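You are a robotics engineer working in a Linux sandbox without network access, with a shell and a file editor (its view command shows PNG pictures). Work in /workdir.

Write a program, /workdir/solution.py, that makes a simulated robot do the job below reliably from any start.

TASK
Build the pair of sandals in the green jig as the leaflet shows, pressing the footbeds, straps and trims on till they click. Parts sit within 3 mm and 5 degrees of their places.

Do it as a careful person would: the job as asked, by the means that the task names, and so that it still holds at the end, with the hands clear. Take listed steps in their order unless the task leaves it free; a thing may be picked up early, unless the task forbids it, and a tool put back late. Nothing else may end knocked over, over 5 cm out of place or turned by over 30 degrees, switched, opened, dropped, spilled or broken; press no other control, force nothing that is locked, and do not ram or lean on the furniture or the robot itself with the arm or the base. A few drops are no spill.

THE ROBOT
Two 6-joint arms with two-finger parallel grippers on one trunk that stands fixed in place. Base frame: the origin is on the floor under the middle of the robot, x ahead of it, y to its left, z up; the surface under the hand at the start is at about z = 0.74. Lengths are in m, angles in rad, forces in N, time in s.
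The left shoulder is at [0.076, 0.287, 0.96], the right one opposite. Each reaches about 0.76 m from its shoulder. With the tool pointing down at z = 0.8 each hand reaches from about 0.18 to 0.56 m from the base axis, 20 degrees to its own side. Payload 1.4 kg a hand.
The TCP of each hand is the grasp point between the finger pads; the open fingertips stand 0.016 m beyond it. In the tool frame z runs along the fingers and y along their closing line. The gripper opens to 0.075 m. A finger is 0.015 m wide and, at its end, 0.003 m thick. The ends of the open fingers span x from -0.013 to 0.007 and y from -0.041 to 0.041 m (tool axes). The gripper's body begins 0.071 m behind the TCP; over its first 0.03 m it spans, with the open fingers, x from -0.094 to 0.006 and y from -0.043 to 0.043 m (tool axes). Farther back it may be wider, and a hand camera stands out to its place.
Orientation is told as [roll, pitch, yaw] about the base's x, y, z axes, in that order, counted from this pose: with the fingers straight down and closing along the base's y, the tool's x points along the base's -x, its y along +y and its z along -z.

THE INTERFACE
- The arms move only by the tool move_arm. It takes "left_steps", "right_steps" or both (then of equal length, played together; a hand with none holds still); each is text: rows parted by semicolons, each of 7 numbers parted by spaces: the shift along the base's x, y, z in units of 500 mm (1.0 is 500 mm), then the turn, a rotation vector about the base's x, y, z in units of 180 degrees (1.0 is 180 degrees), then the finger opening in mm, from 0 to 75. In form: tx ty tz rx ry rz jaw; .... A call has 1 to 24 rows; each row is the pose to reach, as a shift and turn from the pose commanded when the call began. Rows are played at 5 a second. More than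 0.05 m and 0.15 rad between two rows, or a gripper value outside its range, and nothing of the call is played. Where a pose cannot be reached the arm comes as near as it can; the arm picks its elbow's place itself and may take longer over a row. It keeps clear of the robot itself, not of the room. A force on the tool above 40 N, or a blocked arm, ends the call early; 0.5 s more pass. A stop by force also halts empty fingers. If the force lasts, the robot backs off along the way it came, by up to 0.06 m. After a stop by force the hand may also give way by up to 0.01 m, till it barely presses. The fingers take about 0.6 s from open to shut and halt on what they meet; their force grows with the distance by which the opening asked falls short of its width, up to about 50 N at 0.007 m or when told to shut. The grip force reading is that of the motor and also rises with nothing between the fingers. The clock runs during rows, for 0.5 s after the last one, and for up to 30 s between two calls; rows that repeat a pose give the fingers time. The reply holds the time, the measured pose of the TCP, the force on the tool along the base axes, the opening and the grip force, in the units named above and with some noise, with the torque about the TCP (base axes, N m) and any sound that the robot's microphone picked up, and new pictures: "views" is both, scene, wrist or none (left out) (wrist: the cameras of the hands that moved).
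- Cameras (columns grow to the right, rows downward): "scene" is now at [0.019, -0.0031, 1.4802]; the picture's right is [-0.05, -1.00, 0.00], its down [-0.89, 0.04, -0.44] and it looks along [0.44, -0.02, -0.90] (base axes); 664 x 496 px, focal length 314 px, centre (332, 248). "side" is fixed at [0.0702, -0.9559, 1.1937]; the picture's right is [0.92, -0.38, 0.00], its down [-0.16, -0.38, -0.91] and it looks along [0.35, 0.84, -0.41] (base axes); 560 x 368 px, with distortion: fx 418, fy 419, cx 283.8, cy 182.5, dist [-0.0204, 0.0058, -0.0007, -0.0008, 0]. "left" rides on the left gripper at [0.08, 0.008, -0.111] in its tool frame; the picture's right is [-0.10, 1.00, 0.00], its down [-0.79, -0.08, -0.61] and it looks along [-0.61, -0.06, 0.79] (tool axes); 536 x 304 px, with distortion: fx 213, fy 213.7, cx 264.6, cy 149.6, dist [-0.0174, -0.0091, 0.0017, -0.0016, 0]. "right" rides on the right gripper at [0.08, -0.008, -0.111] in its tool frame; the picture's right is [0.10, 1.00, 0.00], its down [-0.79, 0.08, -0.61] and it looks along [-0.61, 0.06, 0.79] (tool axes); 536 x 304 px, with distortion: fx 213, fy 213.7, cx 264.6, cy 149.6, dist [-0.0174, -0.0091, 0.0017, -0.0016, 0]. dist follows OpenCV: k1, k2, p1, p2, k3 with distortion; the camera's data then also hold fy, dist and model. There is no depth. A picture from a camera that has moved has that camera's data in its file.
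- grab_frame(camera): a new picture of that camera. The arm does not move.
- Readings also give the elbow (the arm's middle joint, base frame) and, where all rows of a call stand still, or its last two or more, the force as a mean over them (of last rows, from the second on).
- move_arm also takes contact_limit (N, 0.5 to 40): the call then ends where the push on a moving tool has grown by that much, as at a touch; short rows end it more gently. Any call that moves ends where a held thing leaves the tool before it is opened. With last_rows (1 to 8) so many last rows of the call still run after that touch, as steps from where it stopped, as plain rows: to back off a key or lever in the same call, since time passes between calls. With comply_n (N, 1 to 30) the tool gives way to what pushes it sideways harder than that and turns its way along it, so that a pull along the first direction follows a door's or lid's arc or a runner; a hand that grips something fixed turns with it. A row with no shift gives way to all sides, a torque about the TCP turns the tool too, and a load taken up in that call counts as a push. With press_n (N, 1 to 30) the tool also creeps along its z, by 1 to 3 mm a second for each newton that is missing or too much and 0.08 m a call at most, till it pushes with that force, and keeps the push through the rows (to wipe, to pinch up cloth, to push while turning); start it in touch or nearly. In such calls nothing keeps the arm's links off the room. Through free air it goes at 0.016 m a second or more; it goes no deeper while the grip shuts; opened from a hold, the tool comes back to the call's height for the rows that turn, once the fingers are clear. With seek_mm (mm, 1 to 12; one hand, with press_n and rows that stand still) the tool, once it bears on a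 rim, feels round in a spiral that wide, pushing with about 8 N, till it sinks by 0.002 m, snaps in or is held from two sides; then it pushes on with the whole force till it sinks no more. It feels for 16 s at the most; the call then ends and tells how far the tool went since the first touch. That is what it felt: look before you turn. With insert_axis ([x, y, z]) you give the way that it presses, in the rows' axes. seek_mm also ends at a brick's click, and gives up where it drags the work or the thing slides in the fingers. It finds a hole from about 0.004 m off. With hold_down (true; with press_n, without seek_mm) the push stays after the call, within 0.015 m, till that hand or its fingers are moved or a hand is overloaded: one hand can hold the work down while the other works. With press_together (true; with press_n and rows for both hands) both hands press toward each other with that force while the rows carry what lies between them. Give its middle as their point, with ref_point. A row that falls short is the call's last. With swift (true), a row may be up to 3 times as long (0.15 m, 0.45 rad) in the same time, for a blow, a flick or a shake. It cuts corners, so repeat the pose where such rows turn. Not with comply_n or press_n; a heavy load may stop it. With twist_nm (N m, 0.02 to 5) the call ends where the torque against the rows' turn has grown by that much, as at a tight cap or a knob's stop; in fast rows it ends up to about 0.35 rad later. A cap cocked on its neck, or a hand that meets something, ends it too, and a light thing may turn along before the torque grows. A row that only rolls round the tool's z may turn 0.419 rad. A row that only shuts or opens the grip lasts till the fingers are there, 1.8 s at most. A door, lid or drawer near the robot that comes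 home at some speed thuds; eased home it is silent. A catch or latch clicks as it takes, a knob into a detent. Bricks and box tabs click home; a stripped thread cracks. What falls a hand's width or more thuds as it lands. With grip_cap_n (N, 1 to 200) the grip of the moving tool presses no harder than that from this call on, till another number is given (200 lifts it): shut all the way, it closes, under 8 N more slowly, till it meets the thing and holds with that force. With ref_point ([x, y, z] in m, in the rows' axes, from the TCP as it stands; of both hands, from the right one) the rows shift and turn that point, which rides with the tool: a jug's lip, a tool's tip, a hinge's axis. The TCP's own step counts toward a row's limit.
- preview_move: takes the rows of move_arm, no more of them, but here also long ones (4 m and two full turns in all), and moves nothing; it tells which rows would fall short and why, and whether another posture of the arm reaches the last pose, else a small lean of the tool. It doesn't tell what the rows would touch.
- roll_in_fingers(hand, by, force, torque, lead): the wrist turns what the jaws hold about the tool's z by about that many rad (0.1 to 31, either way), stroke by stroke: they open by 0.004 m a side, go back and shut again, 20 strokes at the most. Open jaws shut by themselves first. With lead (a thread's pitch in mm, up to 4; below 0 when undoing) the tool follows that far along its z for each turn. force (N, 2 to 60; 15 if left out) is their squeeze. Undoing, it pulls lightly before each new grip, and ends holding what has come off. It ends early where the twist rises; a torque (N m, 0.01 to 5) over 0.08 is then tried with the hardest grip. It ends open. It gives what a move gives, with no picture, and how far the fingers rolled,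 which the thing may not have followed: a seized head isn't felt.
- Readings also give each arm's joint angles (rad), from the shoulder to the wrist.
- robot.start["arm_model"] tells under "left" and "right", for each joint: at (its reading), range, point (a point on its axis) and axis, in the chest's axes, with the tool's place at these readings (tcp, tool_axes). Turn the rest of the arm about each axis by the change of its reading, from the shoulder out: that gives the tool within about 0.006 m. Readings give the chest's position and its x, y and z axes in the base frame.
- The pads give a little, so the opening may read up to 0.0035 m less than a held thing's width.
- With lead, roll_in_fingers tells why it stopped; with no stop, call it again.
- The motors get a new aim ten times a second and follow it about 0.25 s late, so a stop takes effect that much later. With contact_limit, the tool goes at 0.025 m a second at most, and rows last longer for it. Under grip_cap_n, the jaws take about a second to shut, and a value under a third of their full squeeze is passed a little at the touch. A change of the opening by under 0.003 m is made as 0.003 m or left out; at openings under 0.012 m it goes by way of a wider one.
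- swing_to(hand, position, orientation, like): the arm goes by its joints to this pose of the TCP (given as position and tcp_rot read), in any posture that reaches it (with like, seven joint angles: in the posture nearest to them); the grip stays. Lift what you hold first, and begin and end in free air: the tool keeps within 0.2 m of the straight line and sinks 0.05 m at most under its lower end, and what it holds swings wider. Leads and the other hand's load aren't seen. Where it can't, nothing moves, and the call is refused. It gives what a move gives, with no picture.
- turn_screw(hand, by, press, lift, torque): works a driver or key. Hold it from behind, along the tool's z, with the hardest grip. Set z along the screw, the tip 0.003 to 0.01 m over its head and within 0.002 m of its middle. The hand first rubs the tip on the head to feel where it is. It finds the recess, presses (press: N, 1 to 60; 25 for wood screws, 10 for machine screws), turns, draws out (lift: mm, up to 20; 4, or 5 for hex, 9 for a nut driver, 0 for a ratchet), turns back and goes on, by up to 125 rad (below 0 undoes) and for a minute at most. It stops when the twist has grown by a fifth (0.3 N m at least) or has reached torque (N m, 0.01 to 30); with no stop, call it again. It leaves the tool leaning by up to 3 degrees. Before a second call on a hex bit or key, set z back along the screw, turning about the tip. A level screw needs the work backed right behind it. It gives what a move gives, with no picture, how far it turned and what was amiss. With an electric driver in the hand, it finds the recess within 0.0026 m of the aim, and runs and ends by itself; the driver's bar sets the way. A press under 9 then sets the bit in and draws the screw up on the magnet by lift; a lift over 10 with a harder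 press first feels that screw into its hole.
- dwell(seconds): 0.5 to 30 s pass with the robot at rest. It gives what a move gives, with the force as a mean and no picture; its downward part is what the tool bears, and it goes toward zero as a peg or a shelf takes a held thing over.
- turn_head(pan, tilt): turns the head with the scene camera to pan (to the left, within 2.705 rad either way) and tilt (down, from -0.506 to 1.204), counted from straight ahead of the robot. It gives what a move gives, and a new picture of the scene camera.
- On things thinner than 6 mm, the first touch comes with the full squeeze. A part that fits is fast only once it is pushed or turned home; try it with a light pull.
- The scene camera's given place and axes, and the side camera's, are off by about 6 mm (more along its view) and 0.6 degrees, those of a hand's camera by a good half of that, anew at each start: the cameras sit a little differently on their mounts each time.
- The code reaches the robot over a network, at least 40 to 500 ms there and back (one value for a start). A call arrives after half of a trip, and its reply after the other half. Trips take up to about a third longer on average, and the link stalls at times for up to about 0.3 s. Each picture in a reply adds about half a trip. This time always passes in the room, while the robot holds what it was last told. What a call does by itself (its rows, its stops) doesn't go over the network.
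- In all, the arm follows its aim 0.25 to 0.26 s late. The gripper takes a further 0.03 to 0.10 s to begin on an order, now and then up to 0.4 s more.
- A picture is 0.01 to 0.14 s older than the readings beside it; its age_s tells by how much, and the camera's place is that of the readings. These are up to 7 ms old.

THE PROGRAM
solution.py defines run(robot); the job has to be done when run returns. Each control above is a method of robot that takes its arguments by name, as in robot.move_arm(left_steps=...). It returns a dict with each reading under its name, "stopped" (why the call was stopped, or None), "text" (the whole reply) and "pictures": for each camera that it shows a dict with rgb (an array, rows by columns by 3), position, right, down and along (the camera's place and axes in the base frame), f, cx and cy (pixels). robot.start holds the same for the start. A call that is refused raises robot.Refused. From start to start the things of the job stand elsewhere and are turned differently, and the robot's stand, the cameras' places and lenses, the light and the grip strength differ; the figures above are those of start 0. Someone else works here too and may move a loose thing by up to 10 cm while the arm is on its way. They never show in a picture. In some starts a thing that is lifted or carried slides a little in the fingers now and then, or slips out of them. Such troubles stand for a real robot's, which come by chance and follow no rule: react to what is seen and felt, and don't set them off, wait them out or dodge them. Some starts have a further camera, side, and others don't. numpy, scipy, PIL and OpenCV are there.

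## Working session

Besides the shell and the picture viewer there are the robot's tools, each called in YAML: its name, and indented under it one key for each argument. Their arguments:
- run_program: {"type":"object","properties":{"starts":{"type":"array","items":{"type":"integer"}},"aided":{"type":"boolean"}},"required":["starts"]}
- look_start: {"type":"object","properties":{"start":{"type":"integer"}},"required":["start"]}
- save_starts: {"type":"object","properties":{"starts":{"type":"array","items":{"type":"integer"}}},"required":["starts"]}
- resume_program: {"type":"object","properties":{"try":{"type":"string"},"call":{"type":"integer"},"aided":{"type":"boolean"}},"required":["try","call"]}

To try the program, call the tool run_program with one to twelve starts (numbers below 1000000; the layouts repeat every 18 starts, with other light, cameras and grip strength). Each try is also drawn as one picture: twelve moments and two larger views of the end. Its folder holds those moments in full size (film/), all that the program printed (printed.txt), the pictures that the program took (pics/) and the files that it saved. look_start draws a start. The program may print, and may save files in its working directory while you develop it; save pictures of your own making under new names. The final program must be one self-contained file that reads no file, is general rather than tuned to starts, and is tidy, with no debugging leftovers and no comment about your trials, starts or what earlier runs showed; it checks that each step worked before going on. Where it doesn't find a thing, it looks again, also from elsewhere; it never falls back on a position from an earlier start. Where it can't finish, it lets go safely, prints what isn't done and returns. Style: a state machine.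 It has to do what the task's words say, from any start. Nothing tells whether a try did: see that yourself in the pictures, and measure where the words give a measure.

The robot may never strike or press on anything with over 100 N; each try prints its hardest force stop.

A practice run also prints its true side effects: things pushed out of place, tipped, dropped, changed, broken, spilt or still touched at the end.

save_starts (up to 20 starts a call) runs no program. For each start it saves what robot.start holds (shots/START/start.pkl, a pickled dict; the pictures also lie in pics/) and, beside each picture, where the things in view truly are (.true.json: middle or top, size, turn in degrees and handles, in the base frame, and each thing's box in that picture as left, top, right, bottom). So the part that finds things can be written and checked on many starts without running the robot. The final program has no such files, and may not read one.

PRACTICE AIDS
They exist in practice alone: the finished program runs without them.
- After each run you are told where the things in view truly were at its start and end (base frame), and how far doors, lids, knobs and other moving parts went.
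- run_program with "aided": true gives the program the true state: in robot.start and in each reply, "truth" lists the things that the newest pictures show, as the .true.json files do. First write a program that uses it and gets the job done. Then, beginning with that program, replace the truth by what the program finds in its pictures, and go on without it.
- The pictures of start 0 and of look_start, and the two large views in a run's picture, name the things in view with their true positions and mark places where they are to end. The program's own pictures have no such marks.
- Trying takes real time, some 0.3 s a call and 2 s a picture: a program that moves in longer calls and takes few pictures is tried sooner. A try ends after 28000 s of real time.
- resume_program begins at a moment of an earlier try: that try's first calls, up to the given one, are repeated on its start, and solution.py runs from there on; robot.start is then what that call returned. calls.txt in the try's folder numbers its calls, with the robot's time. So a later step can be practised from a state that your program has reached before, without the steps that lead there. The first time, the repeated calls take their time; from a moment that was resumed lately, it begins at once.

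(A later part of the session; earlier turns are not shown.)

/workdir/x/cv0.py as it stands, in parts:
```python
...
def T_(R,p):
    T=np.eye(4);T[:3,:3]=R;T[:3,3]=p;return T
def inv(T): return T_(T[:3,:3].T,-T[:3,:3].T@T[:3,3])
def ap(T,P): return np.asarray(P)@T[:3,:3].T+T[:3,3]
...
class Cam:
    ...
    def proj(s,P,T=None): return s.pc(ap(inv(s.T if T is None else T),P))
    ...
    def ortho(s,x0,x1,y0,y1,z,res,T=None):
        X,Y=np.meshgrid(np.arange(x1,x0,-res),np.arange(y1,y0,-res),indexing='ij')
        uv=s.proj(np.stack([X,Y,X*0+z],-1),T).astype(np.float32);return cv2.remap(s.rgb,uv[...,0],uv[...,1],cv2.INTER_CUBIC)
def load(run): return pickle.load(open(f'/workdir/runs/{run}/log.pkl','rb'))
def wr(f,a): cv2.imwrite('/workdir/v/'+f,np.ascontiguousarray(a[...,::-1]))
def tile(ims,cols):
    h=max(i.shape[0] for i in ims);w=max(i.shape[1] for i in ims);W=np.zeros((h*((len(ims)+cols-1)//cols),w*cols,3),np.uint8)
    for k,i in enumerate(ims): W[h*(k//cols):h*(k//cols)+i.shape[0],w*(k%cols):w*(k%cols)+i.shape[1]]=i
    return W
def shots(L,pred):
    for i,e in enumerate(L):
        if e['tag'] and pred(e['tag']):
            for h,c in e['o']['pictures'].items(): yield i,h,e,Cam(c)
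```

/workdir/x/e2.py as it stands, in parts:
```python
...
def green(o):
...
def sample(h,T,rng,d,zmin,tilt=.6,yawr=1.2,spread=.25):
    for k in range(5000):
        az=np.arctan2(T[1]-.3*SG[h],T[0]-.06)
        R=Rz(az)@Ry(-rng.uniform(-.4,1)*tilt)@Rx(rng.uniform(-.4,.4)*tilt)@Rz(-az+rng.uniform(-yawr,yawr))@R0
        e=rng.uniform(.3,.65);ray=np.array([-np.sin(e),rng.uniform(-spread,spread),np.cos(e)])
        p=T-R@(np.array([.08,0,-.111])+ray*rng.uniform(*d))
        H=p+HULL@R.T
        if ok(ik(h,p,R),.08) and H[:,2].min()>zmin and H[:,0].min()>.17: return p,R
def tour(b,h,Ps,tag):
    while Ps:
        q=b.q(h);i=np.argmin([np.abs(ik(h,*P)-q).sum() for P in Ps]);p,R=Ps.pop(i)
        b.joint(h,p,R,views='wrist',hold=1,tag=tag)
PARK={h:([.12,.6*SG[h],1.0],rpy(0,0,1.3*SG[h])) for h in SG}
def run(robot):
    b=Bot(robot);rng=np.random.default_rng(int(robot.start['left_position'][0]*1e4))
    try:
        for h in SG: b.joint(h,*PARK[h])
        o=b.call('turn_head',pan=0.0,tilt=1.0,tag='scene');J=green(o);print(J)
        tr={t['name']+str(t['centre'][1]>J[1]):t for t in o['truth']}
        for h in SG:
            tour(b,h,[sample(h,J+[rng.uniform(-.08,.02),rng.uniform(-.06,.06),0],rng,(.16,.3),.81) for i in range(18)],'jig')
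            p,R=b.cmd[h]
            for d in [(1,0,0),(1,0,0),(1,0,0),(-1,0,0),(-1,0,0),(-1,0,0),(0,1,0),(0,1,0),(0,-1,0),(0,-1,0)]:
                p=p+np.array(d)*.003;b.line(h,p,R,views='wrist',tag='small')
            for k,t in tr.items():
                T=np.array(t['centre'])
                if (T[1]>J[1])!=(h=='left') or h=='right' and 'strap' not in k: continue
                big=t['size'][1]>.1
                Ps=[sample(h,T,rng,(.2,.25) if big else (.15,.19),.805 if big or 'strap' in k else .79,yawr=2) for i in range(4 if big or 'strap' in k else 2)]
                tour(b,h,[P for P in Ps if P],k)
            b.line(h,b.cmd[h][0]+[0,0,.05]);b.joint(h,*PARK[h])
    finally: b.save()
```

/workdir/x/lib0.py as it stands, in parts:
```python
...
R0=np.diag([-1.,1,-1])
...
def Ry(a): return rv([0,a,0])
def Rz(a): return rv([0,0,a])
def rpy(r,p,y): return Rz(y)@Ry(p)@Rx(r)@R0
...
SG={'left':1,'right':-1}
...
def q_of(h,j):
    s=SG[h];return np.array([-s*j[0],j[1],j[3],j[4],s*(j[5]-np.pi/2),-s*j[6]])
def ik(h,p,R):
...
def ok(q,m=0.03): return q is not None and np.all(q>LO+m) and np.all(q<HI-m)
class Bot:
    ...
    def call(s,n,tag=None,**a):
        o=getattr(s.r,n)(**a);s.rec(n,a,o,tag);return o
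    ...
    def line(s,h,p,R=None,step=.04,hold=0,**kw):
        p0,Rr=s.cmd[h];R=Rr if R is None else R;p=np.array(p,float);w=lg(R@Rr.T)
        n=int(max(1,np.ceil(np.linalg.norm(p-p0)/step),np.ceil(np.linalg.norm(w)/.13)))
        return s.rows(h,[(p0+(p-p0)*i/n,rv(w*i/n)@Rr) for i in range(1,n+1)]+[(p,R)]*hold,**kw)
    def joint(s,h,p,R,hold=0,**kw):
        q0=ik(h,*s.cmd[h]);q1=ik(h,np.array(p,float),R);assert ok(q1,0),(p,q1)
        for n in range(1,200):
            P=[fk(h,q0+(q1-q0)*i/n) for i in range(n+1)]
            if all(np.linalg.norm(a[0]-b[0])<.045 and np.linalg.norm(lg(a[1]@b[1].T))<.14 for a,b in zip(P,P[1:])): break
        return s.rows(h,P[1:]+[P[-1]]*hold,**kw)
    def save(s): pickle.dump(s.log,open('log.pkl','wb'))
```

View /workdir/v/a.png

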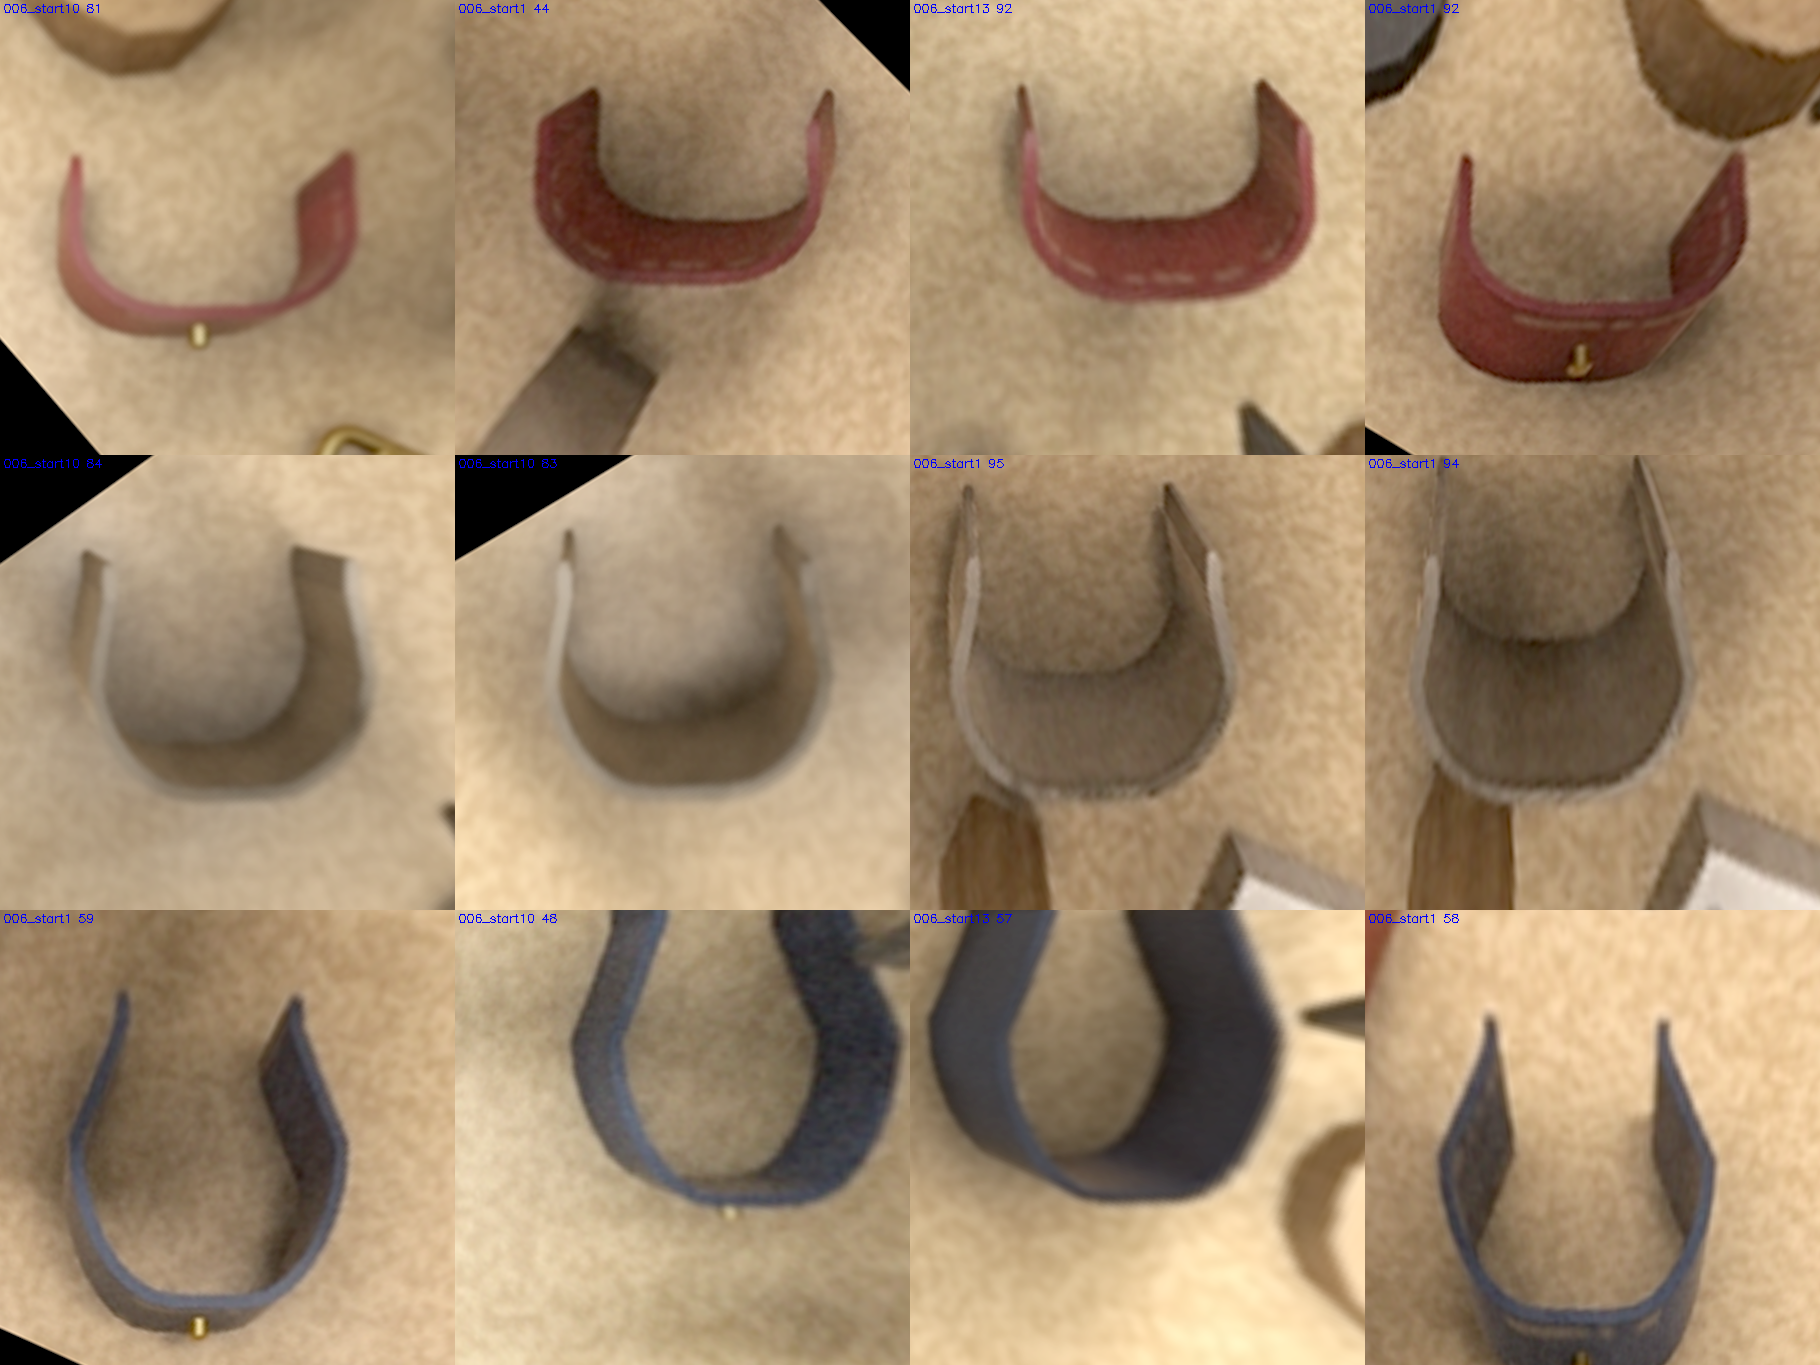

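```bash
cd /workdir; python3 - <<'E'
s=open('x/e2.py').read();s=s[:s.index('def run(robot)')]
s+='''
def run(robot):
    b=Bot(robot);rng=np.random.default_rng(1)
    try:
        for h in SG: b.joint(h,*PARK[h])
        o=b.call('turn_head',pan=0.0,tilt=1.0,tag='scene');J=green(o);J[0]=min(J[0],.5);print(J)
        for h in SG:
            tour(b,h,[sample(h,J+[rng.uniform(-.08,.02),rng.uniform(-.06,.06),0],rng,(.16,.3),.81) for i in range(10)],'jig')
            b.joint(h,[.36,.3*SG[h],.82],rpy(0,.3,0))
            for j in [75,60,45,30,15,0]: b.line(h,b.cmd[h][0],jaw=j,hold=4,views='wrist',tag='jaw')
            if h=='left':
              for jaw in [75,0]:
                for ro in [-1.57,-.8,0,.8,1.57]:
                    p=np.array([.52,-.05,.93]);R=Rz(-.9)@Ry(-1.25)@Rz(ro)@R0
                    if ok(ik(h,p,R)): b.joint(h,p,R,jaw=jaw,hold=3,views='scene',tag='grip')
                    else: print('no',ro)
            b.joint(h,*PARK[h],jaw=75)
    finally: b.save()
'''
open('x/e3.py','w').write(s)
E
cat x/lib0.py x/e3.py > solution.py
```

```text
(no output)
```

run_program:
  starts: [13]

```text
start 13: the program ran to its end; ended at 132 s after 51 calls; force stops 0; side effects: none; picture: runs/007_start13/film.png
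truly, at the start (base frame, m): left outsole middle [0.518, 0.225, 0.757], turned -90.0 degrees; left cork platform middle [0.519, -0.311, 0.75], turned -90.0 degrees; right outsole middle [0.518, -0.185, 0.757], turned -90.0 degrees; right cork platform middle [0.544, 0.348, 0.75], turned -88.0 degrees; left footbed middle [0.549, 0.488, 0.745], turned -86.0 degrees; toe strap middle [0.337, 0.361, 0.761], turned -121.0 degrees; leather flower middle [0.303, 0.143, 0.745], turned 83.0 degrees; instep strap middle [0.345, 0.268, 0.753], turned -8.0 degrees; dress buckle middle [0.313, 0.059, 0.744], turned -119.0 degrees; ankle strap middle [0.362, 0.474, 0.751], turned 34.0 degrees; dome stud middle [0.527, 0.153, 0.746], turned 87.0 degrees; right footbed middle [0.518, -0.415, 0.745], turned -90.0 degrees; toe strap middle [0.336, -0.253, 0.752], turned 22.0 degrees; leather flower middle [0.325, -0.347, 0.745], turned -57.0 degrees; instep strap middle [0.339, -0.44, 0.753], turned 4.0 degrees; dress buckle middle [0.313, -0.125, 0.744], turned -115.0 degrees
truly, at the end (base frame, m): left outsole middle [0.518, 0.225, 0.757], turned -90.0 degrees; left cork platform middle [0.519, -0.311, 0.75], turned -90.0 degrees; right outsole middle [0.518, -0.185, 0.757], turned -90.0 degrees; right cork platform middle [0.544, 0.348, 0.75], turned -88.0 degrees; left footbed middle [0.549, 0.488, 0.745], turned -86.0 degrees; toe strap middle [0.337, 0.361, 0.761], turned -121.0 degrees; leather flower middle [0.303, 0.143, 0.745], turned 83.0 degrees; instep strap middle [0.345, 0.268, 0.753], turned -8.0 degrees; dress buckle middle [0.313, 0.059, 0.744], turned -119.0 degrees; ankle strap middle [0.362, 0.474, 0.751], turned 34.0 degrees; dome stud middle [0.527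, 0.153, 0.746], turned 87.0 degrees; right footbed middle [0.518, -0.415, 0.745], turned -90.0 degrees; toe strap middle [0.336, -0.253, 0.752], turned 22.0 degrees; leather flower middle [0.325, -0.347, 0.745], turned -57.0 degrees; instep strap middle [0.339, -0.44, 0.753], turned 4.0 degrees; dress buckle middle [0.313, -0.125, 0.744], turned -115.0 degrees
[0.4959 0.0261 0.745 ]
```

```bash
cd /workdir/x; cat > k6.py <<'E'
from cv0 import *
L=load('007_start13');ims=[]
for i,h,e,c in shots(L,lambda t:t=='grip'):
    o=e['o'];Tt=T_(rpy(*o['left_tcp_rot']),o['left_position']);ro=q_of('left',o['left_joint angles'])[5]
    if abs(abs(ro)-.8)<.3: continue
    side=abs(ro)>1;Z,U=np.meshgrid(np.arange(-.25,.04,.0005),np.arange(.14,-.12,-.0005))
    P=np.stack([U,0*U,Z],-1) if side else np.stack([0*U-.044,U,Z],-1)
    uv=c.proj(ap(Tt,P)).astype(np.float32);im=cv2.remap(np.uint8(255*(c.rgb/255)**.55),uv[...,0],uv[...,1],cv2.INTER_CUBIC)
    for z in range(-240,41,20):
        for u in range(-120,141,20): cv2.circle(im,((z+250)*2,(140-u)*2),3 if z==0 or u==0 else 1,(255,0,0),-1)
    print(np.round(ap(inv(Tt),c.T[:3,3]),3));ims.append(im)
wr('a.png',tile(ims,3))
ims=[cv2.resize(np.uint8(255*(c.rgb/255)**.5)[::-1,::-1][:200,80:440],None,fx=2.5,fy=2.5,interpolation=cv2.INTER_CUBIC) for i,h,e,c in list(shots(L,lambda t:t=='jaw'))]
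wr('b.png',tile([ims[k] for k in (0,3,5,6)],2));print([e['o'][h+'_grip_width'] for i,h,e,c in shots(L,lambda t:t=='jaw')])
E
python3 k6.py
```

```text
[-0.356  0.418 -0.51 ]
[-0.422 -0.354 -0.5  ]
[ 0.354 -0.42  -0.502]
[-0.36   0.417 -0.509]
[-0.422 -0.351 -0.503]
[ 0.353 -0.421 -0.501]
[0.075, 0.06, 0.045, 0.03, 0.015, 0.0, 0.075, 0.06, 0.045, 0.03, 0.015, 0.0]
```

View /workdir/v/a.png

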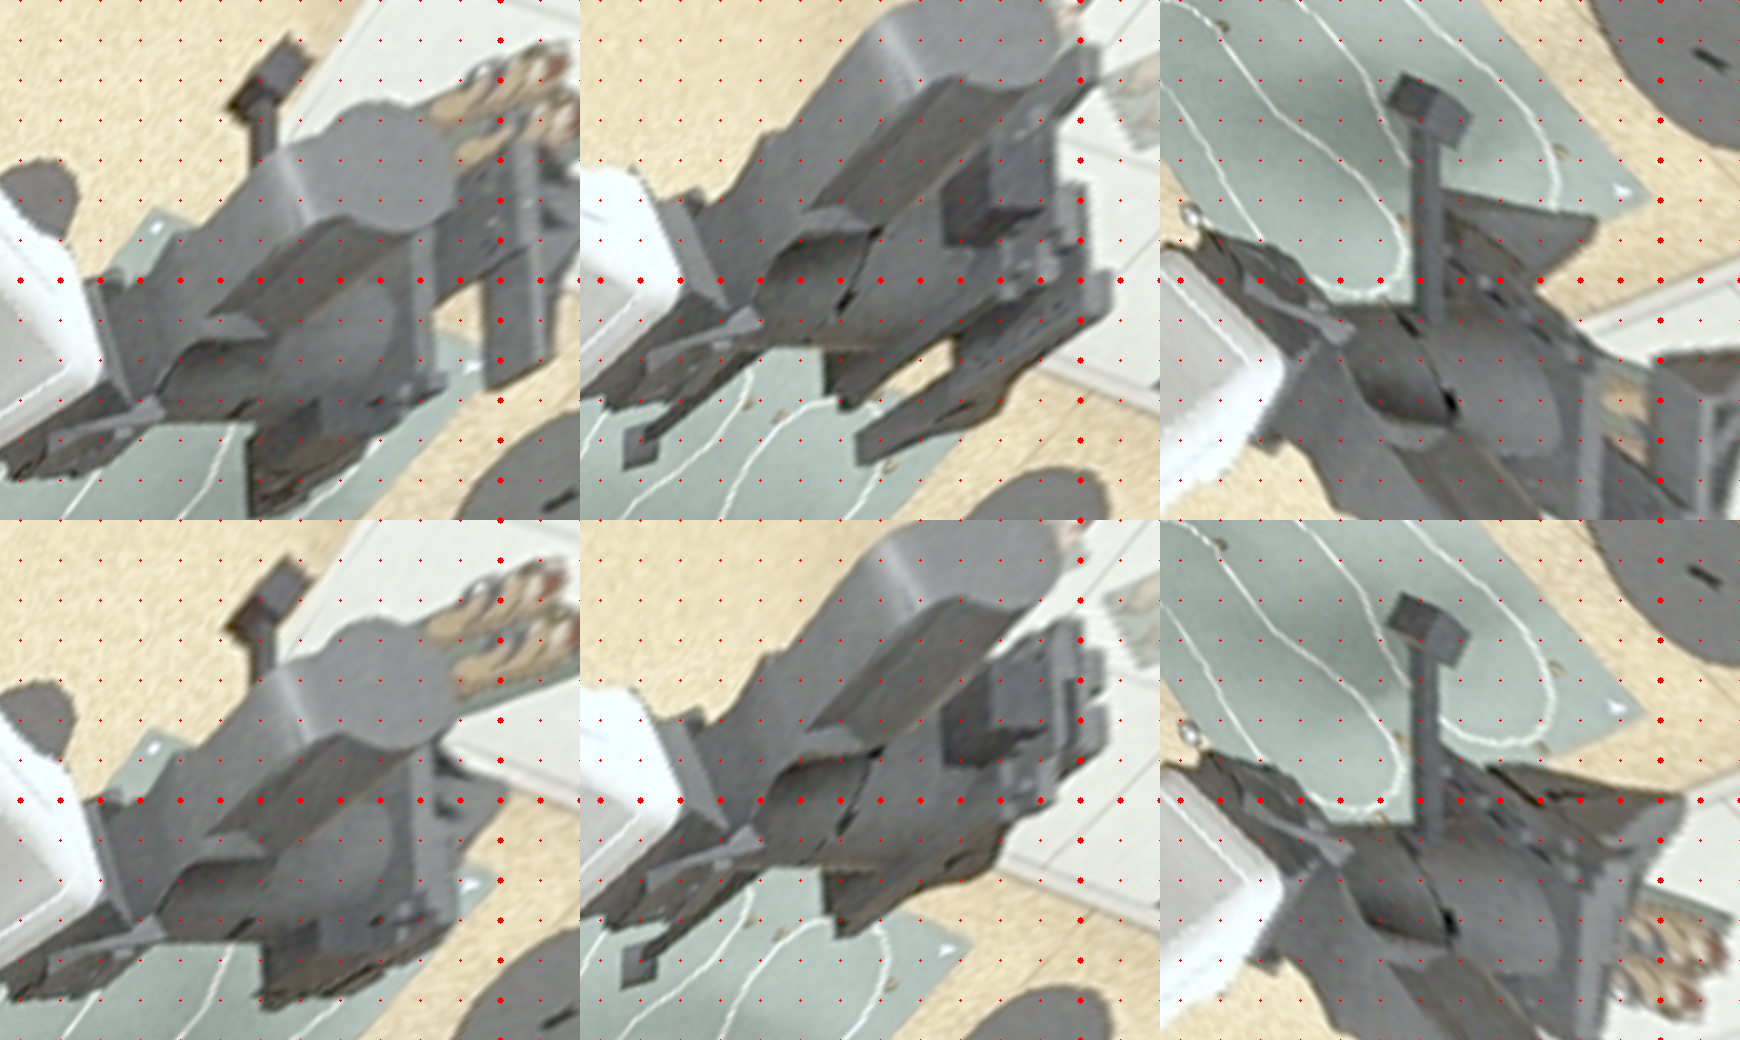

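View /workdir/v/b.png

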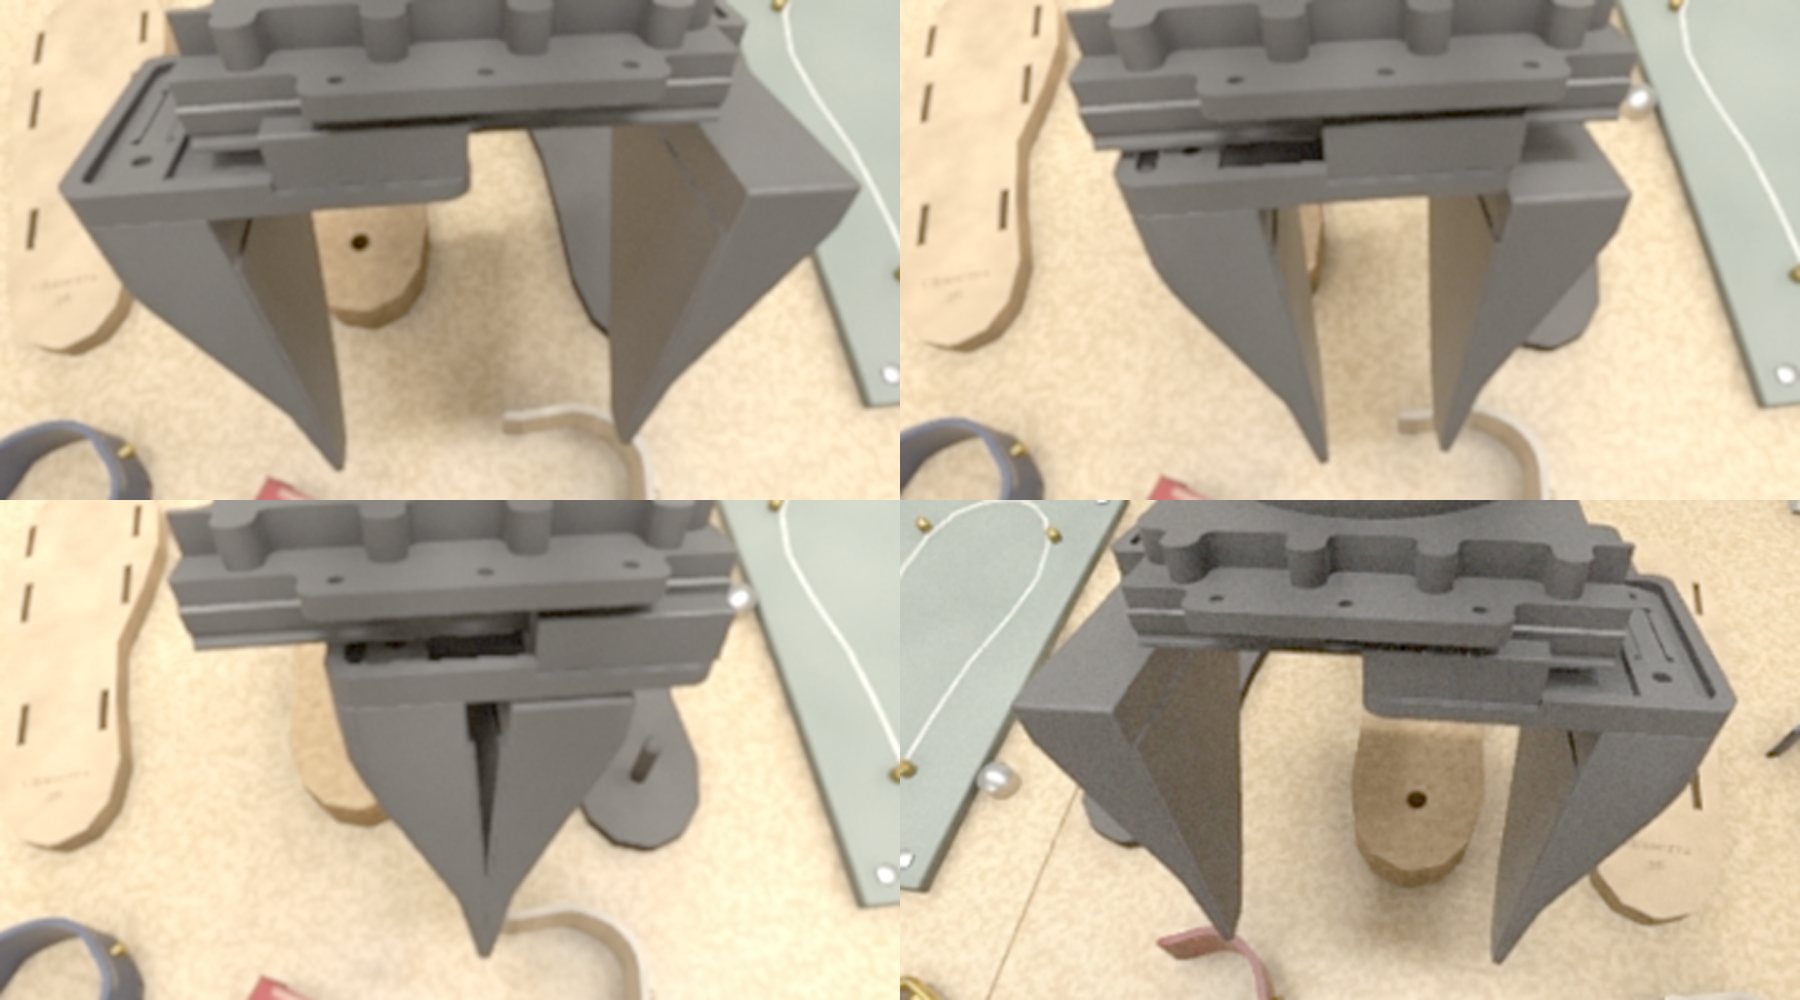

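```bash
mkdir -p /workdir/src; cd /workdir/src; cat > a_geometry.py <<'E'
import itertools
from dataclasses import dataclass, field

import cv2
import numpy as np
from scipy import ndimage
from scipy.spatial import cKDTree
from scipy.spatial.transform import Rotation

cv2.setNumThreads(1)

MM = 0.001
DEG = np.pi / 180
TABLE = 0.74
SIDES = (1, -1)
NAMES = {1: "left", -1: "right"}


# ---------------------------------------------------------------- rigid motions

def pose(rotation=np.eye(3), position=(0, 0, 0)):
    matrix = np.eye(4)
    matrix[:3, :3] = rotation
    matrix[:3, 3] = position
    return matrix


def shift(x=0.0, y=0.0, z=0.0):
    return pose(position=(x, y, z))


def turn(x=0.0, y=0.0, z=0.0):
    """The turn about a rotation vector, as a pose."""
    return pose(cv2.Rodrigues(np.array([x, y, z], float))[0])


def invert(matrix):
    return pose(matrix[:3, :3].T, -matrix[:3, :3].T @ matrix[:3, 3])


def apply(matrix, points):
    return np.asarray(points) @ matrix[:3, :3].T + matrix[:3, 3]


def from_vector(vector):
    return shift(*vector[:3]) @ turn(*vector[3:])


def to_vector(matrix):
    return np.r_[matrix[:3, 3], Rotation.from_matrix(matrix[:3, :3]).as_rotvec()]


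def offset(start, end):
    """Shift and rotation vector from one pose to another, in the base axes."""
    return np.r_[end[:3, 3] - start[:3, 3], to_vector(end @ invert(start))[3:]]


def displaced(start, vector):
    """The pose shifted, and turned about its own origin, in the base axes."""
    return pose(turn(*vector[3:])[:3, :3] @ start[:3, :3], start[:3, 3] + vector[:3])


def heading(matrix):
    return np.arctan2(matrix[1, 0], matrix[0, 0])


def norm(vectors):
    return np.linalg.norm(vectors, axis=-1)


def spread(shifts, turns):
    """Uncertainty of a pose along and about its own axes, in mm and degrees."""
    return np.diag(np.r_[np.broadcast_to(shifts, 3) * MM, np.broadcast_to(turns, 3) * DEG])


def reframe(matrix):
    """Maps small motions told in the frame `matrix` to the frame that `matrix` is told in."""
    rotation, position = matrix[:3, :3], matrix[:3, 3]
    return np.block([[rotation, np.cross(position, rotation.T).T], [np.zeros((3, 3)), rotation]])
E
cat > c_mesh.py <<'E'


# ---------------------------------------------------------------- surfaces

class Shape:
    """A triangle mesh with a colour for each face, made of lofts and flat marks."""

    def __init__(self, pieces):
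        points, faces, colours = [], [], []
        for vertices, triangles, material in pieces:
            faces.append(np.array(triangles) + sum(map(len, points)))
            points.append(vertices)
            colours += [COLOURS[material]] * len(triangles)
        self.points, self.faces = np.vstack(points), np.vstack(faces)
        self.colours = np.array(colours)
        corners = self.points[self.faces]
        normals = np.cross(corners[:, 1] - corners[:, 0], corners[:, 2] - corners[:, 0])
        self.normals = normals / np.maximum(norm(normals), 1e-15)[:, None]
        owners = {}
        for index, face in enumerate(self.faces.tolist()):
            for pair in zip(face, face[1:] + face[:1]):
                owners.setdefault(tuple(sorted(pair)), []).append(index)
        self.edges = np.array(list(owners))
        self.edge_faces = np.array([(found[0], found[-1]) for found in owners.values()])
        first, second = self.edge_faces.T
        self.sharp = (first == second) | ((self.normals[first] * self.normals[second]).sum(1) < 0.6)

    def shades(self, placement):
        """Each face's colour, lit from above, as a share of the bench's colour."""
        rise = (self.normals @ placement[2, :3])[:, None]
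        top, wall = self.colours[:, 0], self.colours[:, 1]
        return np.where(rise > 0, wall + (top - wall) * rise, wall * (1 + 0.3 * rise))


def fan(ring):
    """Triangles that fill a simple polygon in the xy plane, by clipping its ears."""
    def area(a, b, c):
        return (b[0] - a[0]) * (c[1] - a[1]) - (b[1] - a[1]) * (c[0] - a[0])

    left = list(range(len(ring)))
    sense = np.sign(sum(area(ring[0], a, b) for a, b in zip(ring[1:], ring[2:])))
    triangles = []
    while len(left) > 3:
        for k in range(len(left)):
            ear = [left[k - 1], left[k], left[(k + 1) % len(left)]]
            a, b, c = ring[ear]
            if sense * area(a, b, c) > 0 and not any(
                    min(sense * area(*side, ring[i]) for side in ((a, b), (b, c), (c, a))) > 0
                    for i in left if i not in ear):
                break
        triangles.append(ear)
        left.remove(ear[1])
    return np.array(triangles + [left])


def loft(rings, material):
    """A closed solid through rings of equally many points, given in mm."""
    rings = np.array(rings, float) * MM
    count, size = rings.shape[:2]
    cap = fan(rings[0]) if size > 4 else np.array([[0, 1, 2], [0, 2, 3]])
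    triangles = [*cap[:, ::-1], *(cap + (count - 1) * size)]
    for ring, k in itertools.product(range(count - 1), range(size)):
        a, b = ring * size + k, ring * size + (k + 1) % size
        triangles += [(a, b, b + size), (a, b + size, a + size)]
    points, triangles = rings.reshape(-1, 3), np.array(triangles)
    inside_out = np.linalg.det(points[triangles]).sum() < 0
    return points, triangles[:, ::-1] if inside_out else triangles, material


def level(outline, height):
    return np.c_[outline, np.full(len(outline), height)]


def prism(outline, bottom, top, material):
    return loft([level(outline, bottom), level(outline, top)], material)


def mark(outline, height, material):
    """A flat patch that faces up, just over a surface."""
    points = level(outline, height + 0.05) * MM
    triangles = fan(points)
    a, b, c = points[triangles[0]]
    return points, triangles if np.cross(b - a, c - a)[2] > 0 else triangles[:, ::-1], material


def circle(radius, centre=(0, 0), corners=12):
    angles = np.arange(corners) * 2 * np.pi / corners
    return np.c_[np.cos(angles), np.sin(angles)] * radius + centre


def rectangle(x0, x1, y0, y1):
    return np.array([(x0, y0), (x1, y0), (x1, y1), (x0, y1)], float)


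def turned_solid(profile, centre, material, corners=12):
    """A solid of revolution from (radius, height) pairs."""
    return loft([level(circle(r, centre, corners), z) for r, z in profile], material)


def border(line, width, closed=False):
    """The line moved to its right by `width`, with mitred corners."""
    ends = (line[-1], line[0]) if closed else (2 * line[0] - line[1], 2 * line[-1] - line[-2])
    steps = np.diff(np.vstack([ends[0], line, ends[1]]), axis=0)
    normals = steps[:, ::-1] * (1, -1) / norm(steps)[:, None]
    mitres = (normals[1:] + normals[:-1]) / (1 + (normals[1:] * normals[:-1]).sum(1))[:, None]
    return line + mitres * np.reshape(width, (-1, 1))
E
cat > e_vision.py <<'E'


# ---------------------------------------------------------------- fitting shapes to pictures

STEP = 0.5
TEMPLATE = np.arange(-3.25, 3.3, STEP)
CHANNELS = np.array([[1, 1, 1], [6, -6, 0], [0, 6, -6]]) / 3


class Picture:
    """One camera picture with its lens, its pose and the gripper parts that stand before it."""

    def __init__(self, data):
        self.rgb = np.asarray(data["rgb"], np.float32)
        self.size = np.array(self.rgb.shape[1::-1])
        self.focal = np.array([data["f"], data.get("fy", data["f"])], float)
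        self.centre = np.array([data["cx"], data["cy"]], float)
        self.lens = np.array(data.get("dist", np.zeros(5)), float)
        axes = np.c_[data["right"], data["down"], data["along"]]
        self.pose = pose(Rotation.from_matrix(axes).as_matrix(), data["position"])
        self.blocked = np.zeros(self.rgb.shape[:2], np.uint8)

    def pixels(self, local):
        """Pixels of points told in the camera's frame."""
        x, y = np.moveaxis(np.clip(local[..., :2] / np.maximum(local[..., 2:], 1e-3), -1.7, 1.7), -1, 0)
        k1, k2, p1, p2, _ = self.lens
        r = np.minimum(x * x + y * y, 2.8)
        gain = 1 + k1 * r + k2 * r * r
        return np.stack([x * gain + 2 * p1 * x * y + p2 * (r + 2 * x * x),
                         y * gain + p1 * (r + 2 * y * y) + 2 * p2 * x * y], -1) * self.focal + self.centre

    def project(self, points):
        return self.pixels(apply(invert(self.pose), points))

    def sees(self, pixels, margin=2):
        inside = ((pixels >= margin) & (pixels <= self.size - 1 - margin)).all(-1)
        u, v = np.moveaxis(np.clip(np.rint(pixels), 0, self.size - 1).astype(int), -1, 0)
        return inside & (self.blocked[v, u] == 0)

    def block(self, points, margin):
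        """Leaves out what lies behind the convex hull of these points."""
        local = apply(invert(self.pose), points)
        if (local[:, 2] > 0.02).sum() > 2:
            hull = cv2.convexHull(np.rint(self.pixels(local[local[:, 2] > 0.02])).astype(np.int32))
            cv2.fillConvexPoly(self.blocked, hull, 1)
            cv2.polylines(self.blocked, [hull], True, 1, 2 * margin + 1)

    def sample(self, pixels):
        grid = pixels.reshape(len(pixels), -1, 2).astype(np.float32)
        values = cv2.remap(self.rgb, grid, None, cv2.INTER_LINEAR, borderMode=cv2.BORDER_REPLICATE)
        return values.reshape(*pixels.shape[:-1], 3)


def cast(camera, bodies, rays):
    """Inverse depth and expected colour along rays (x, y, 1) of a camera; the bench lies behind all."""
    corners, colours = [], []
    for shape, placement in bodies:
        corners.append(apply(invert(camera) @ placement, shape.points)[shape.faces])
        colours.append(shape.shades(placement))
    corners, colours = np.vstack(corners), np.vstack(colours)
    volume = np.linalg.det(corners)
    keep = (volume < -1e-14) & (corners[..., 2].max(1) > 0.01)
    corners, colours, volume = corners[keep], colours[keep], volume[keep]
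    flat = corners[..., :2] / np.maximum(corners[..., 2:], 1e-4)
    low, high = flat.min(1), flat.max(1)
    weights = np.cross(np.roll(corners, -1, 1), np.roll(corners, -2, 1)) / volume[:, None, None]
    nearness, seen = np.zeros(len(rays)), np.ones((len(rays), 3))
    cells = np.floor(rays[:, :2] / 0.15) @ (1000, 1)
    for cell in np.unique(cells):
        chosen = np.flatnonzero(cells == cell)
        bundle = rays[chosen]
        near = np.flatnonzero(((high >= bundle[:, :2].min(0)) & (low <= bundle[:, :2].max(0))).all(1))
        if len(near):
            a, b, c = (bundle @ weights[near, k].T for k in range(3))
            hits = np.where((a >= 0) & (b >= 0) & (c >= 0), a + b + c, 0)
            nearness[chosen] = hits.max(1)
            seen[chosen] = np.where(nearness[chosen, None] > 0, colours[near[hits.argmax(1)]], 1)
    return nearness, seen


class Contour:
    """Points on the visible edges of bodies, and how well the picture shows each edge beside its point."""

    def __init__(self, picture, bodies, others=(), count=350):
        self.picture = picture
        ends, index = self.edges(bodies)
        spans = norm(np.diff(picture.pixels(ends), axis=1)[:, 0])
        total = np.r_[0, np.cumsum(spans)]
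        pitch = max(1.5, total[-1] / count)
        marks = np.arange(pitch / 2, total[-1], pitch)
        edge = np.searchsorted(total, marks) - 1
        share = (marks - total[edge]) / spans[edge]
        direction = ends[edge, 1] - ends[edge, 0]
        local = ends[edge, 0] + direction * share[:, None]
        pixels = picture.pixels(local)
        tangent = picture.pixels(local + direction * 0.01) - pixels
        tangent /= np.maximum(norm(tangent), 1e-9)[:, None]
        self.local, self.pixels, self.normal = local, pixels, tangent[:, ::-1] * (1, -1)
        self.source = np.c_[index[edge], share]
        self.pitch = pitch
        self.keep(picture.sees(pixels, 4) & (local[:, 2] > 0.03) & (norm(tangent) > 0.5))
        if len(self.local):
            self.expect([*bodies, *others])

    def edges(self, bodies):
        ends, index = [], []
        for number, (shape, placement) in enumerate(bodies):
            relative = invert(self.picture.pose) @ placement
            local = apply(relative, shape.points)
            facing = ((shape.normals @ relative[:3, :3].T) * local[shape.faces[:, 0]]).sum(1) < 0
            first, second = facing[shape.edge_faces].T
            drawn = (first != second) | (shape.sharp & first)
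            drawn &= local[shape.edges, 2].max(1) > 0.03
            ends.append(local[shape.edges[drawn]])
            index.append(np.c_[np.full(drawn.sum(), number), shape.edges[drawn]])
        return np.vstack(ends), np.vstack(index)

    def keep(self, chosen):
        for name in ("local", "pixels", "normal", "source"):
            setattr(self, name, getattr(self, name)[chosen])

    def expect(self, bodies):
        """Drops hidden points, and keeps the change of colour that is due across each of the others."""
        rays = self.local / self.local[:, 2:]
        nearness, _ = cast(self.picture.pose, bodies, rays)
        shown = nearness < 1 / (self.local[:, 2] - 1 * MM)
        self.keep(shown)
        across = np.c_[self.normal / self.picture.focal, np.zeros(shown.sum())]
        fans = rays[shown, None] + across[:, None] * TEMPLATE[:, None]
        colours = cast(self.picture.pose, bodies, fans.reshape(-1, 3))[1].reshape(fans.shape)
        slope = ndimage.gaussian_filter1d(colours, 1.0 / STEP, axis=1, order=1, mode="nearest")
        slope /= colours.mean(1, keepdims=True) + 0.05
        weights = slope @ CHANNELS.T @ CHANNELS * np.exp(-TEMPLATE ** 2 / 10)[:, None]
        power = (weights * slope).sum((1, 2))
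        strong = power > 0.003
        self.keep(strong)
        self.template = weights[strong] / power[strong, None, None]
        self.worth = power[strong] / (power[strong] + 0.015)

    def search(self, reach):
        """Rates each place across the edges, and finds the edge-like ones to a part of a pixel."""
        half = int(reach / STEP)
        self.places = np.arange(-half, half + 1) * STEP
        wide = np.arange(-half, half + len(TEMPLATE)) * STEP + TEMPLATE[0]
        line = self.pixels[:, None] + self.normal[:, None] * wide[:, None]
        tangent = self.normal[:, None, ::-1] * (1, -1)
        colours = sum(self.picture.sample(line + tangent * k) for k in (-1.2, 0, 1.2)) / 3
        slope = ndimage.gaussian_filter1d(colours, 0.5 / STEP, axis=1, order=1, mode="nearest")
        windows = np.lib.stride_tricks.sliding_window_view(slope, len(TEMPLATE), axis=1)
        response = np.einsum("ntcs,nsc->ntc", windows, self.template)
        light = np.lib.stride_tricks.sliding_window_view(colours, len(TEMPLATE), axis=1).mean(-1) + 10
        clear = np.lib.stride_tricks.sliding_window_view(self.picture.sees(line), len(TEMPLATE), axis=1)
        before, match, after = ((np.roll(response, k, 1) / light).sum(-1) for k in (1, 0, -1))
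        self.open = clear[..., 3:-3].all(-1)
        peak = (match > before) & (match >= after) & (match > 0.2) & self.open
        peak[:, [0, -1]] = False
        self.found = self.places + STEP * np.clip((after - before) / (4 * match - 2 * before - 2 * after + 1e-9), -1, 1)
        self.rating = np.where(peak, np.clip(match / 0.6, 0, 1) * np.clip(3 / np.maximum(match, 1), 0, 1), 0)

    def motion(self, frame):
        """How far each point moves across its edge for small motions of the frame, in pixels."""
        relative = invert(self.picture.pose) @ frame
        arms = apply(invert(relative), self.local)
        slope = np.stack([((self.picture.pixels(self.local + axis * 1e-5) - self.pixels) * self.normal).sum(1)
                          for axis in relative[:3, :3].T], 1) / 1e-5
        return np.c_[slope, np.cross(arms, slope)]


@dataclass
class Estimate:
    """A pose, its uncertainty about its own axes, and the share of its edges that the picture bears out."""
    pose: np.ndarray
    doubt: np.ndarray
    support: float = 0.0
    length: float = 0.0


def settle(slopes, found, rating, worth, start, pull, widths):
    """Robust least squares from `start`: each point goes to the best edge near where it is due."""
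    state, rows = start, np.arange(len(slopes))
    for width in widths:
        misses = found - (slopes @ state)[:, None]
        closeness = rating / (1 + (misses / width) ** 2) ** 2
        best = closeness.argmax(1)
        weights = worth * closeness[rows, best] / max(width, 0.6) ** 2
        information = slopes.T @ (slopes * weights[:, None]) + np.eye(len(state))
        state = np.linalg.solve(information, slopes.T @ (weights * found[rows, best]) + pull)
    agreement = (rating * np.exp(-(found - (slopes @ state)[:, None]) ** 2 / 1.3)).max(1)
    return state, information, agreement


def fit(pictures, bodies, frame, doubt, others=(), rounds=3, count=350):
    """The pose of a frame that carries `bodies`, from its edges in pictures and a prior guess."""
    state = np.zeros(doubt.shape[1])
    information = np.eye(len(state))
    result = Estimate(frame, doubt)
    for attempt in range(rounds):
        placed = [(shape, result.pose @ placement) for shape, placement in bodies]
        contours = [Contour(picture, placed, others, count) for picture in pictures]
        contours = [contour for contour in contours if len(contour.local) > 5]
        if not contours:
            return Estimate(frame, doubt)
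        slopes = np.vstack([contour.motion(result.pose) for contour in contours]) @ doubt
        reach = np.clip(2.5 * np.percentile(norm(slopes), 90) + 2, 4, 30) if attempt == 0 else 4
        for contour in contours:
            contour.search(reach)
        found, rating, worth, clear = (np.concatenate([getattr(contour, name) for contour in contours])
                                       for name in ("found", "rating", "worth", "open"))
        pitch = np.concatenate([np.full(len(contour.local), contour.pitch) for contour in contours])
        worth = worth * np.minimum(pitch, 5) / 5
        starts = best_guesses(slopes, rating, worth, reach) if reach > 4 else [np.zeros(len(state))]
        widths = (2, 1.5, 1, 1, 0.6, 0.6) if attempt == 0 else (1.2, 0.8, 0.6, 0.5, 0.5)
        trials = [settle(slopes, found, rating, worth, start, -state, widths) for start in starts]
        step, information, agreement = max(
            trials, key=lambda trial: trial[2] @ worth - 0.25 * np.sum((state + trial[0]) ** 2))
        state = state + step
        judged = clear[:, clear.shape[1] // 2] * worth
        result = Estimate(frame @ from_vector(doubt @ state), doubt,
                          agreement @ judged / max(judged.sum(), 1e-9), judged.sum() * 5)
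    result.doubt = doubt @ np.linalg.cholesky(np.linalg.inv(information))
    return result


def best_guesses(slopes, rating, worth, reach):
    """Starting points spread over the prior, chosen by how many edges they meet."""
    strengths, directions = np.linalg.svd(slopes / np.sqrt(len(slopes)), full_matrices=False)[1:]
    loose = directions[strengths > 0.7]
    guesses = np.random.default_rng(0).normal(size=(min(3000, 12 ** len(loose) + 20), len(loose))) * 1.2 @ loose
    guesses[0] = 0
    width = np.clip(reach / 8, 1.0, 3.0)
    soft = np.minimum(ndimage.gaussian_filter1d(rating, width / STEP, axis=1) * 2.5 * width / STEP, 1)
    soft = np.pad(soft - soft.mean(1, keepdims=True), ((0, 0), (1, 1)))
    columns = np.clip(np.rint(guesses @ slopes.T / STEP).astype(int) + soft.shape[1] // 2, 0, soft.shape[1] - 1)
    scores = soft[np.arange(len(slopes)), columns] @ worth - 0.25 * (guesses ** 2).sum(1)
    chosen = [guesses[0]]
    for guess in guesses[np.argsort(-scores)[:60]]:
        if len(chosen) < 7 and all(np.std(slopes @ (guess - other)) > 1.5 for other in chosen):
            chosen.append(guess)
    return chosen
E
cat > d_parts.py <<'E'


# ---------------------------------------------------------------- the parts, in mm
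# A part's frame: x toward the toe, y to the left, z up from its underside, as it sits in the sandal.

COLOURS = {
    "jig": ((0.55, 0.72, 0.90), (0.25, 0.30, 0.33)),
    "line": ((1.02, 1.20, 1.55), (1.02, 1.20, 1.55)),
    "brass": ((0.65, 0.62, 0.35), (0.50, 0.42, 0.22)),
    "steel": ((0.80, 0.92, 1.25), (0.45, 0.45, 0.50)),
    "outsole": ((0.27, 0.31, 0.43), (0.13, 0.13, 0.15)),
    "cork": ((0.92, 0.84, 0.77), (0.48, 0.38, 0.30)),
    "footbed": ((1.00, 0.97, 0.98), (0.52, 0.42, 0.36)),
    "hole": ((0.15, 0.11, 0.08), (0.15, 0.11, 0.08)),
    "toe": ((0.65, 0.28, 0.38), (0.40, 0.15, 0.15)),
    "instep": ((0.85, 0.90, 1.03), (0.52, 0.50, 0.50)),
    "ankle": ((0.25, 0.34, 0.62), (0.17, 0.19, 0.27)),
    "petal": ((0.98, 1.12, 1.42), (0.62, 0.62, 0.70)),
    "gripper": ((0.25, 0.29, 0.40), (0.17, 0.18, 0.22)),
}

SOLE = np.array([(117.5, 0), (112.8, 14), (101.0, 27), (79.9, 38), (51.7, 43.3), (23.5, 40.4), (-11.7, 33.2),
                 (-47.0, 30.6), (-79.9, 29.4), (-101.0, 23.9), (-112.3, 14.7), (-117.5, 0), (-112.3, -14.7),
                 (-101.0, -23.9), (-79.9, -28.5), (-47.0, -24.8), (-11.7, -23.8), (23.5, -35.5), (51.7, -42.3),
                 (79.9, -41.0), (101.0, -33.6), (112.8, -19.6)])
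E
cd ..; cat > build.py <<'E'
import glob,sys
src=''.join(open(f).read() for f in sorted(glob.glob('/workdir/src/[a-z]_*.py')))
open('/workdir/core.py','w').write(src)
E
python3 build.py; python3 -c "import core"
cat > x/k7.py <<'E'
from cv0 import *
O=pickle.load(open('/workdir/views.pkl','rb'));ims=[]
def sc(o):
    d=o['c'].T[:3,3]-o['t']['centre'];return -d[2]/np.linalg.norm(d)**2
for n in ['leather','dress','dome']:
    S=[o for o in O if o['t'] and o['t']['name'].startswith(n)];S.sort(key=sc)
    for o in (S[:3]+S[-2:])[:5]:
        t=o['t'];u,v=o['c'].proj(np.array(t['centre']));im=cv2.getRectSubPix(o['c'].rgb,(60,60),(u,v))[::-1,::-1]
        if o in S[:2]:
            W=T_(Rz(np.radians(t['yaw'])+np.pi/2),[*t['centre'][:2],0]);im=o['c'].ortho(-.024,.024,-.024,.024,.747,.000134,inv(W)@o['c'].T)
        else: im=cv2.resize(im,None,fx=6,fy=6,interpolation=cv2.INTER_CUBIC)
        ims.append(np.uint8(255*(im/255)**.8))
    ims+=[ims[0]*0]*(-len(ims)%5)
row=[]
for n in ['left outsole','right cork','left footbed']:
    S=[o for o in O if o['t'] and o['t']['name'].startswith(n)];S.sort(key=sc)
    for o in S[:2]:
        t=o['t'];W=T_(Rz(np.radians(t['yaw'])+np.pi/2),[*t['centre'][:2],0]);im=o['c'].ortho(-.13,.13,-.06,.06,{'left o':.75,'right ':.76,'left f':.751}[n[:6]],.0004,inv(W)@o['c'].T)
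        row.append(np.uint8(255*(im/255)**.7))
wr('a.png',tile([tile(ims,5)],1));wr('b.png',tile(row,6))
E
cd x; python3 k7.py
```

```text
(no output)
```

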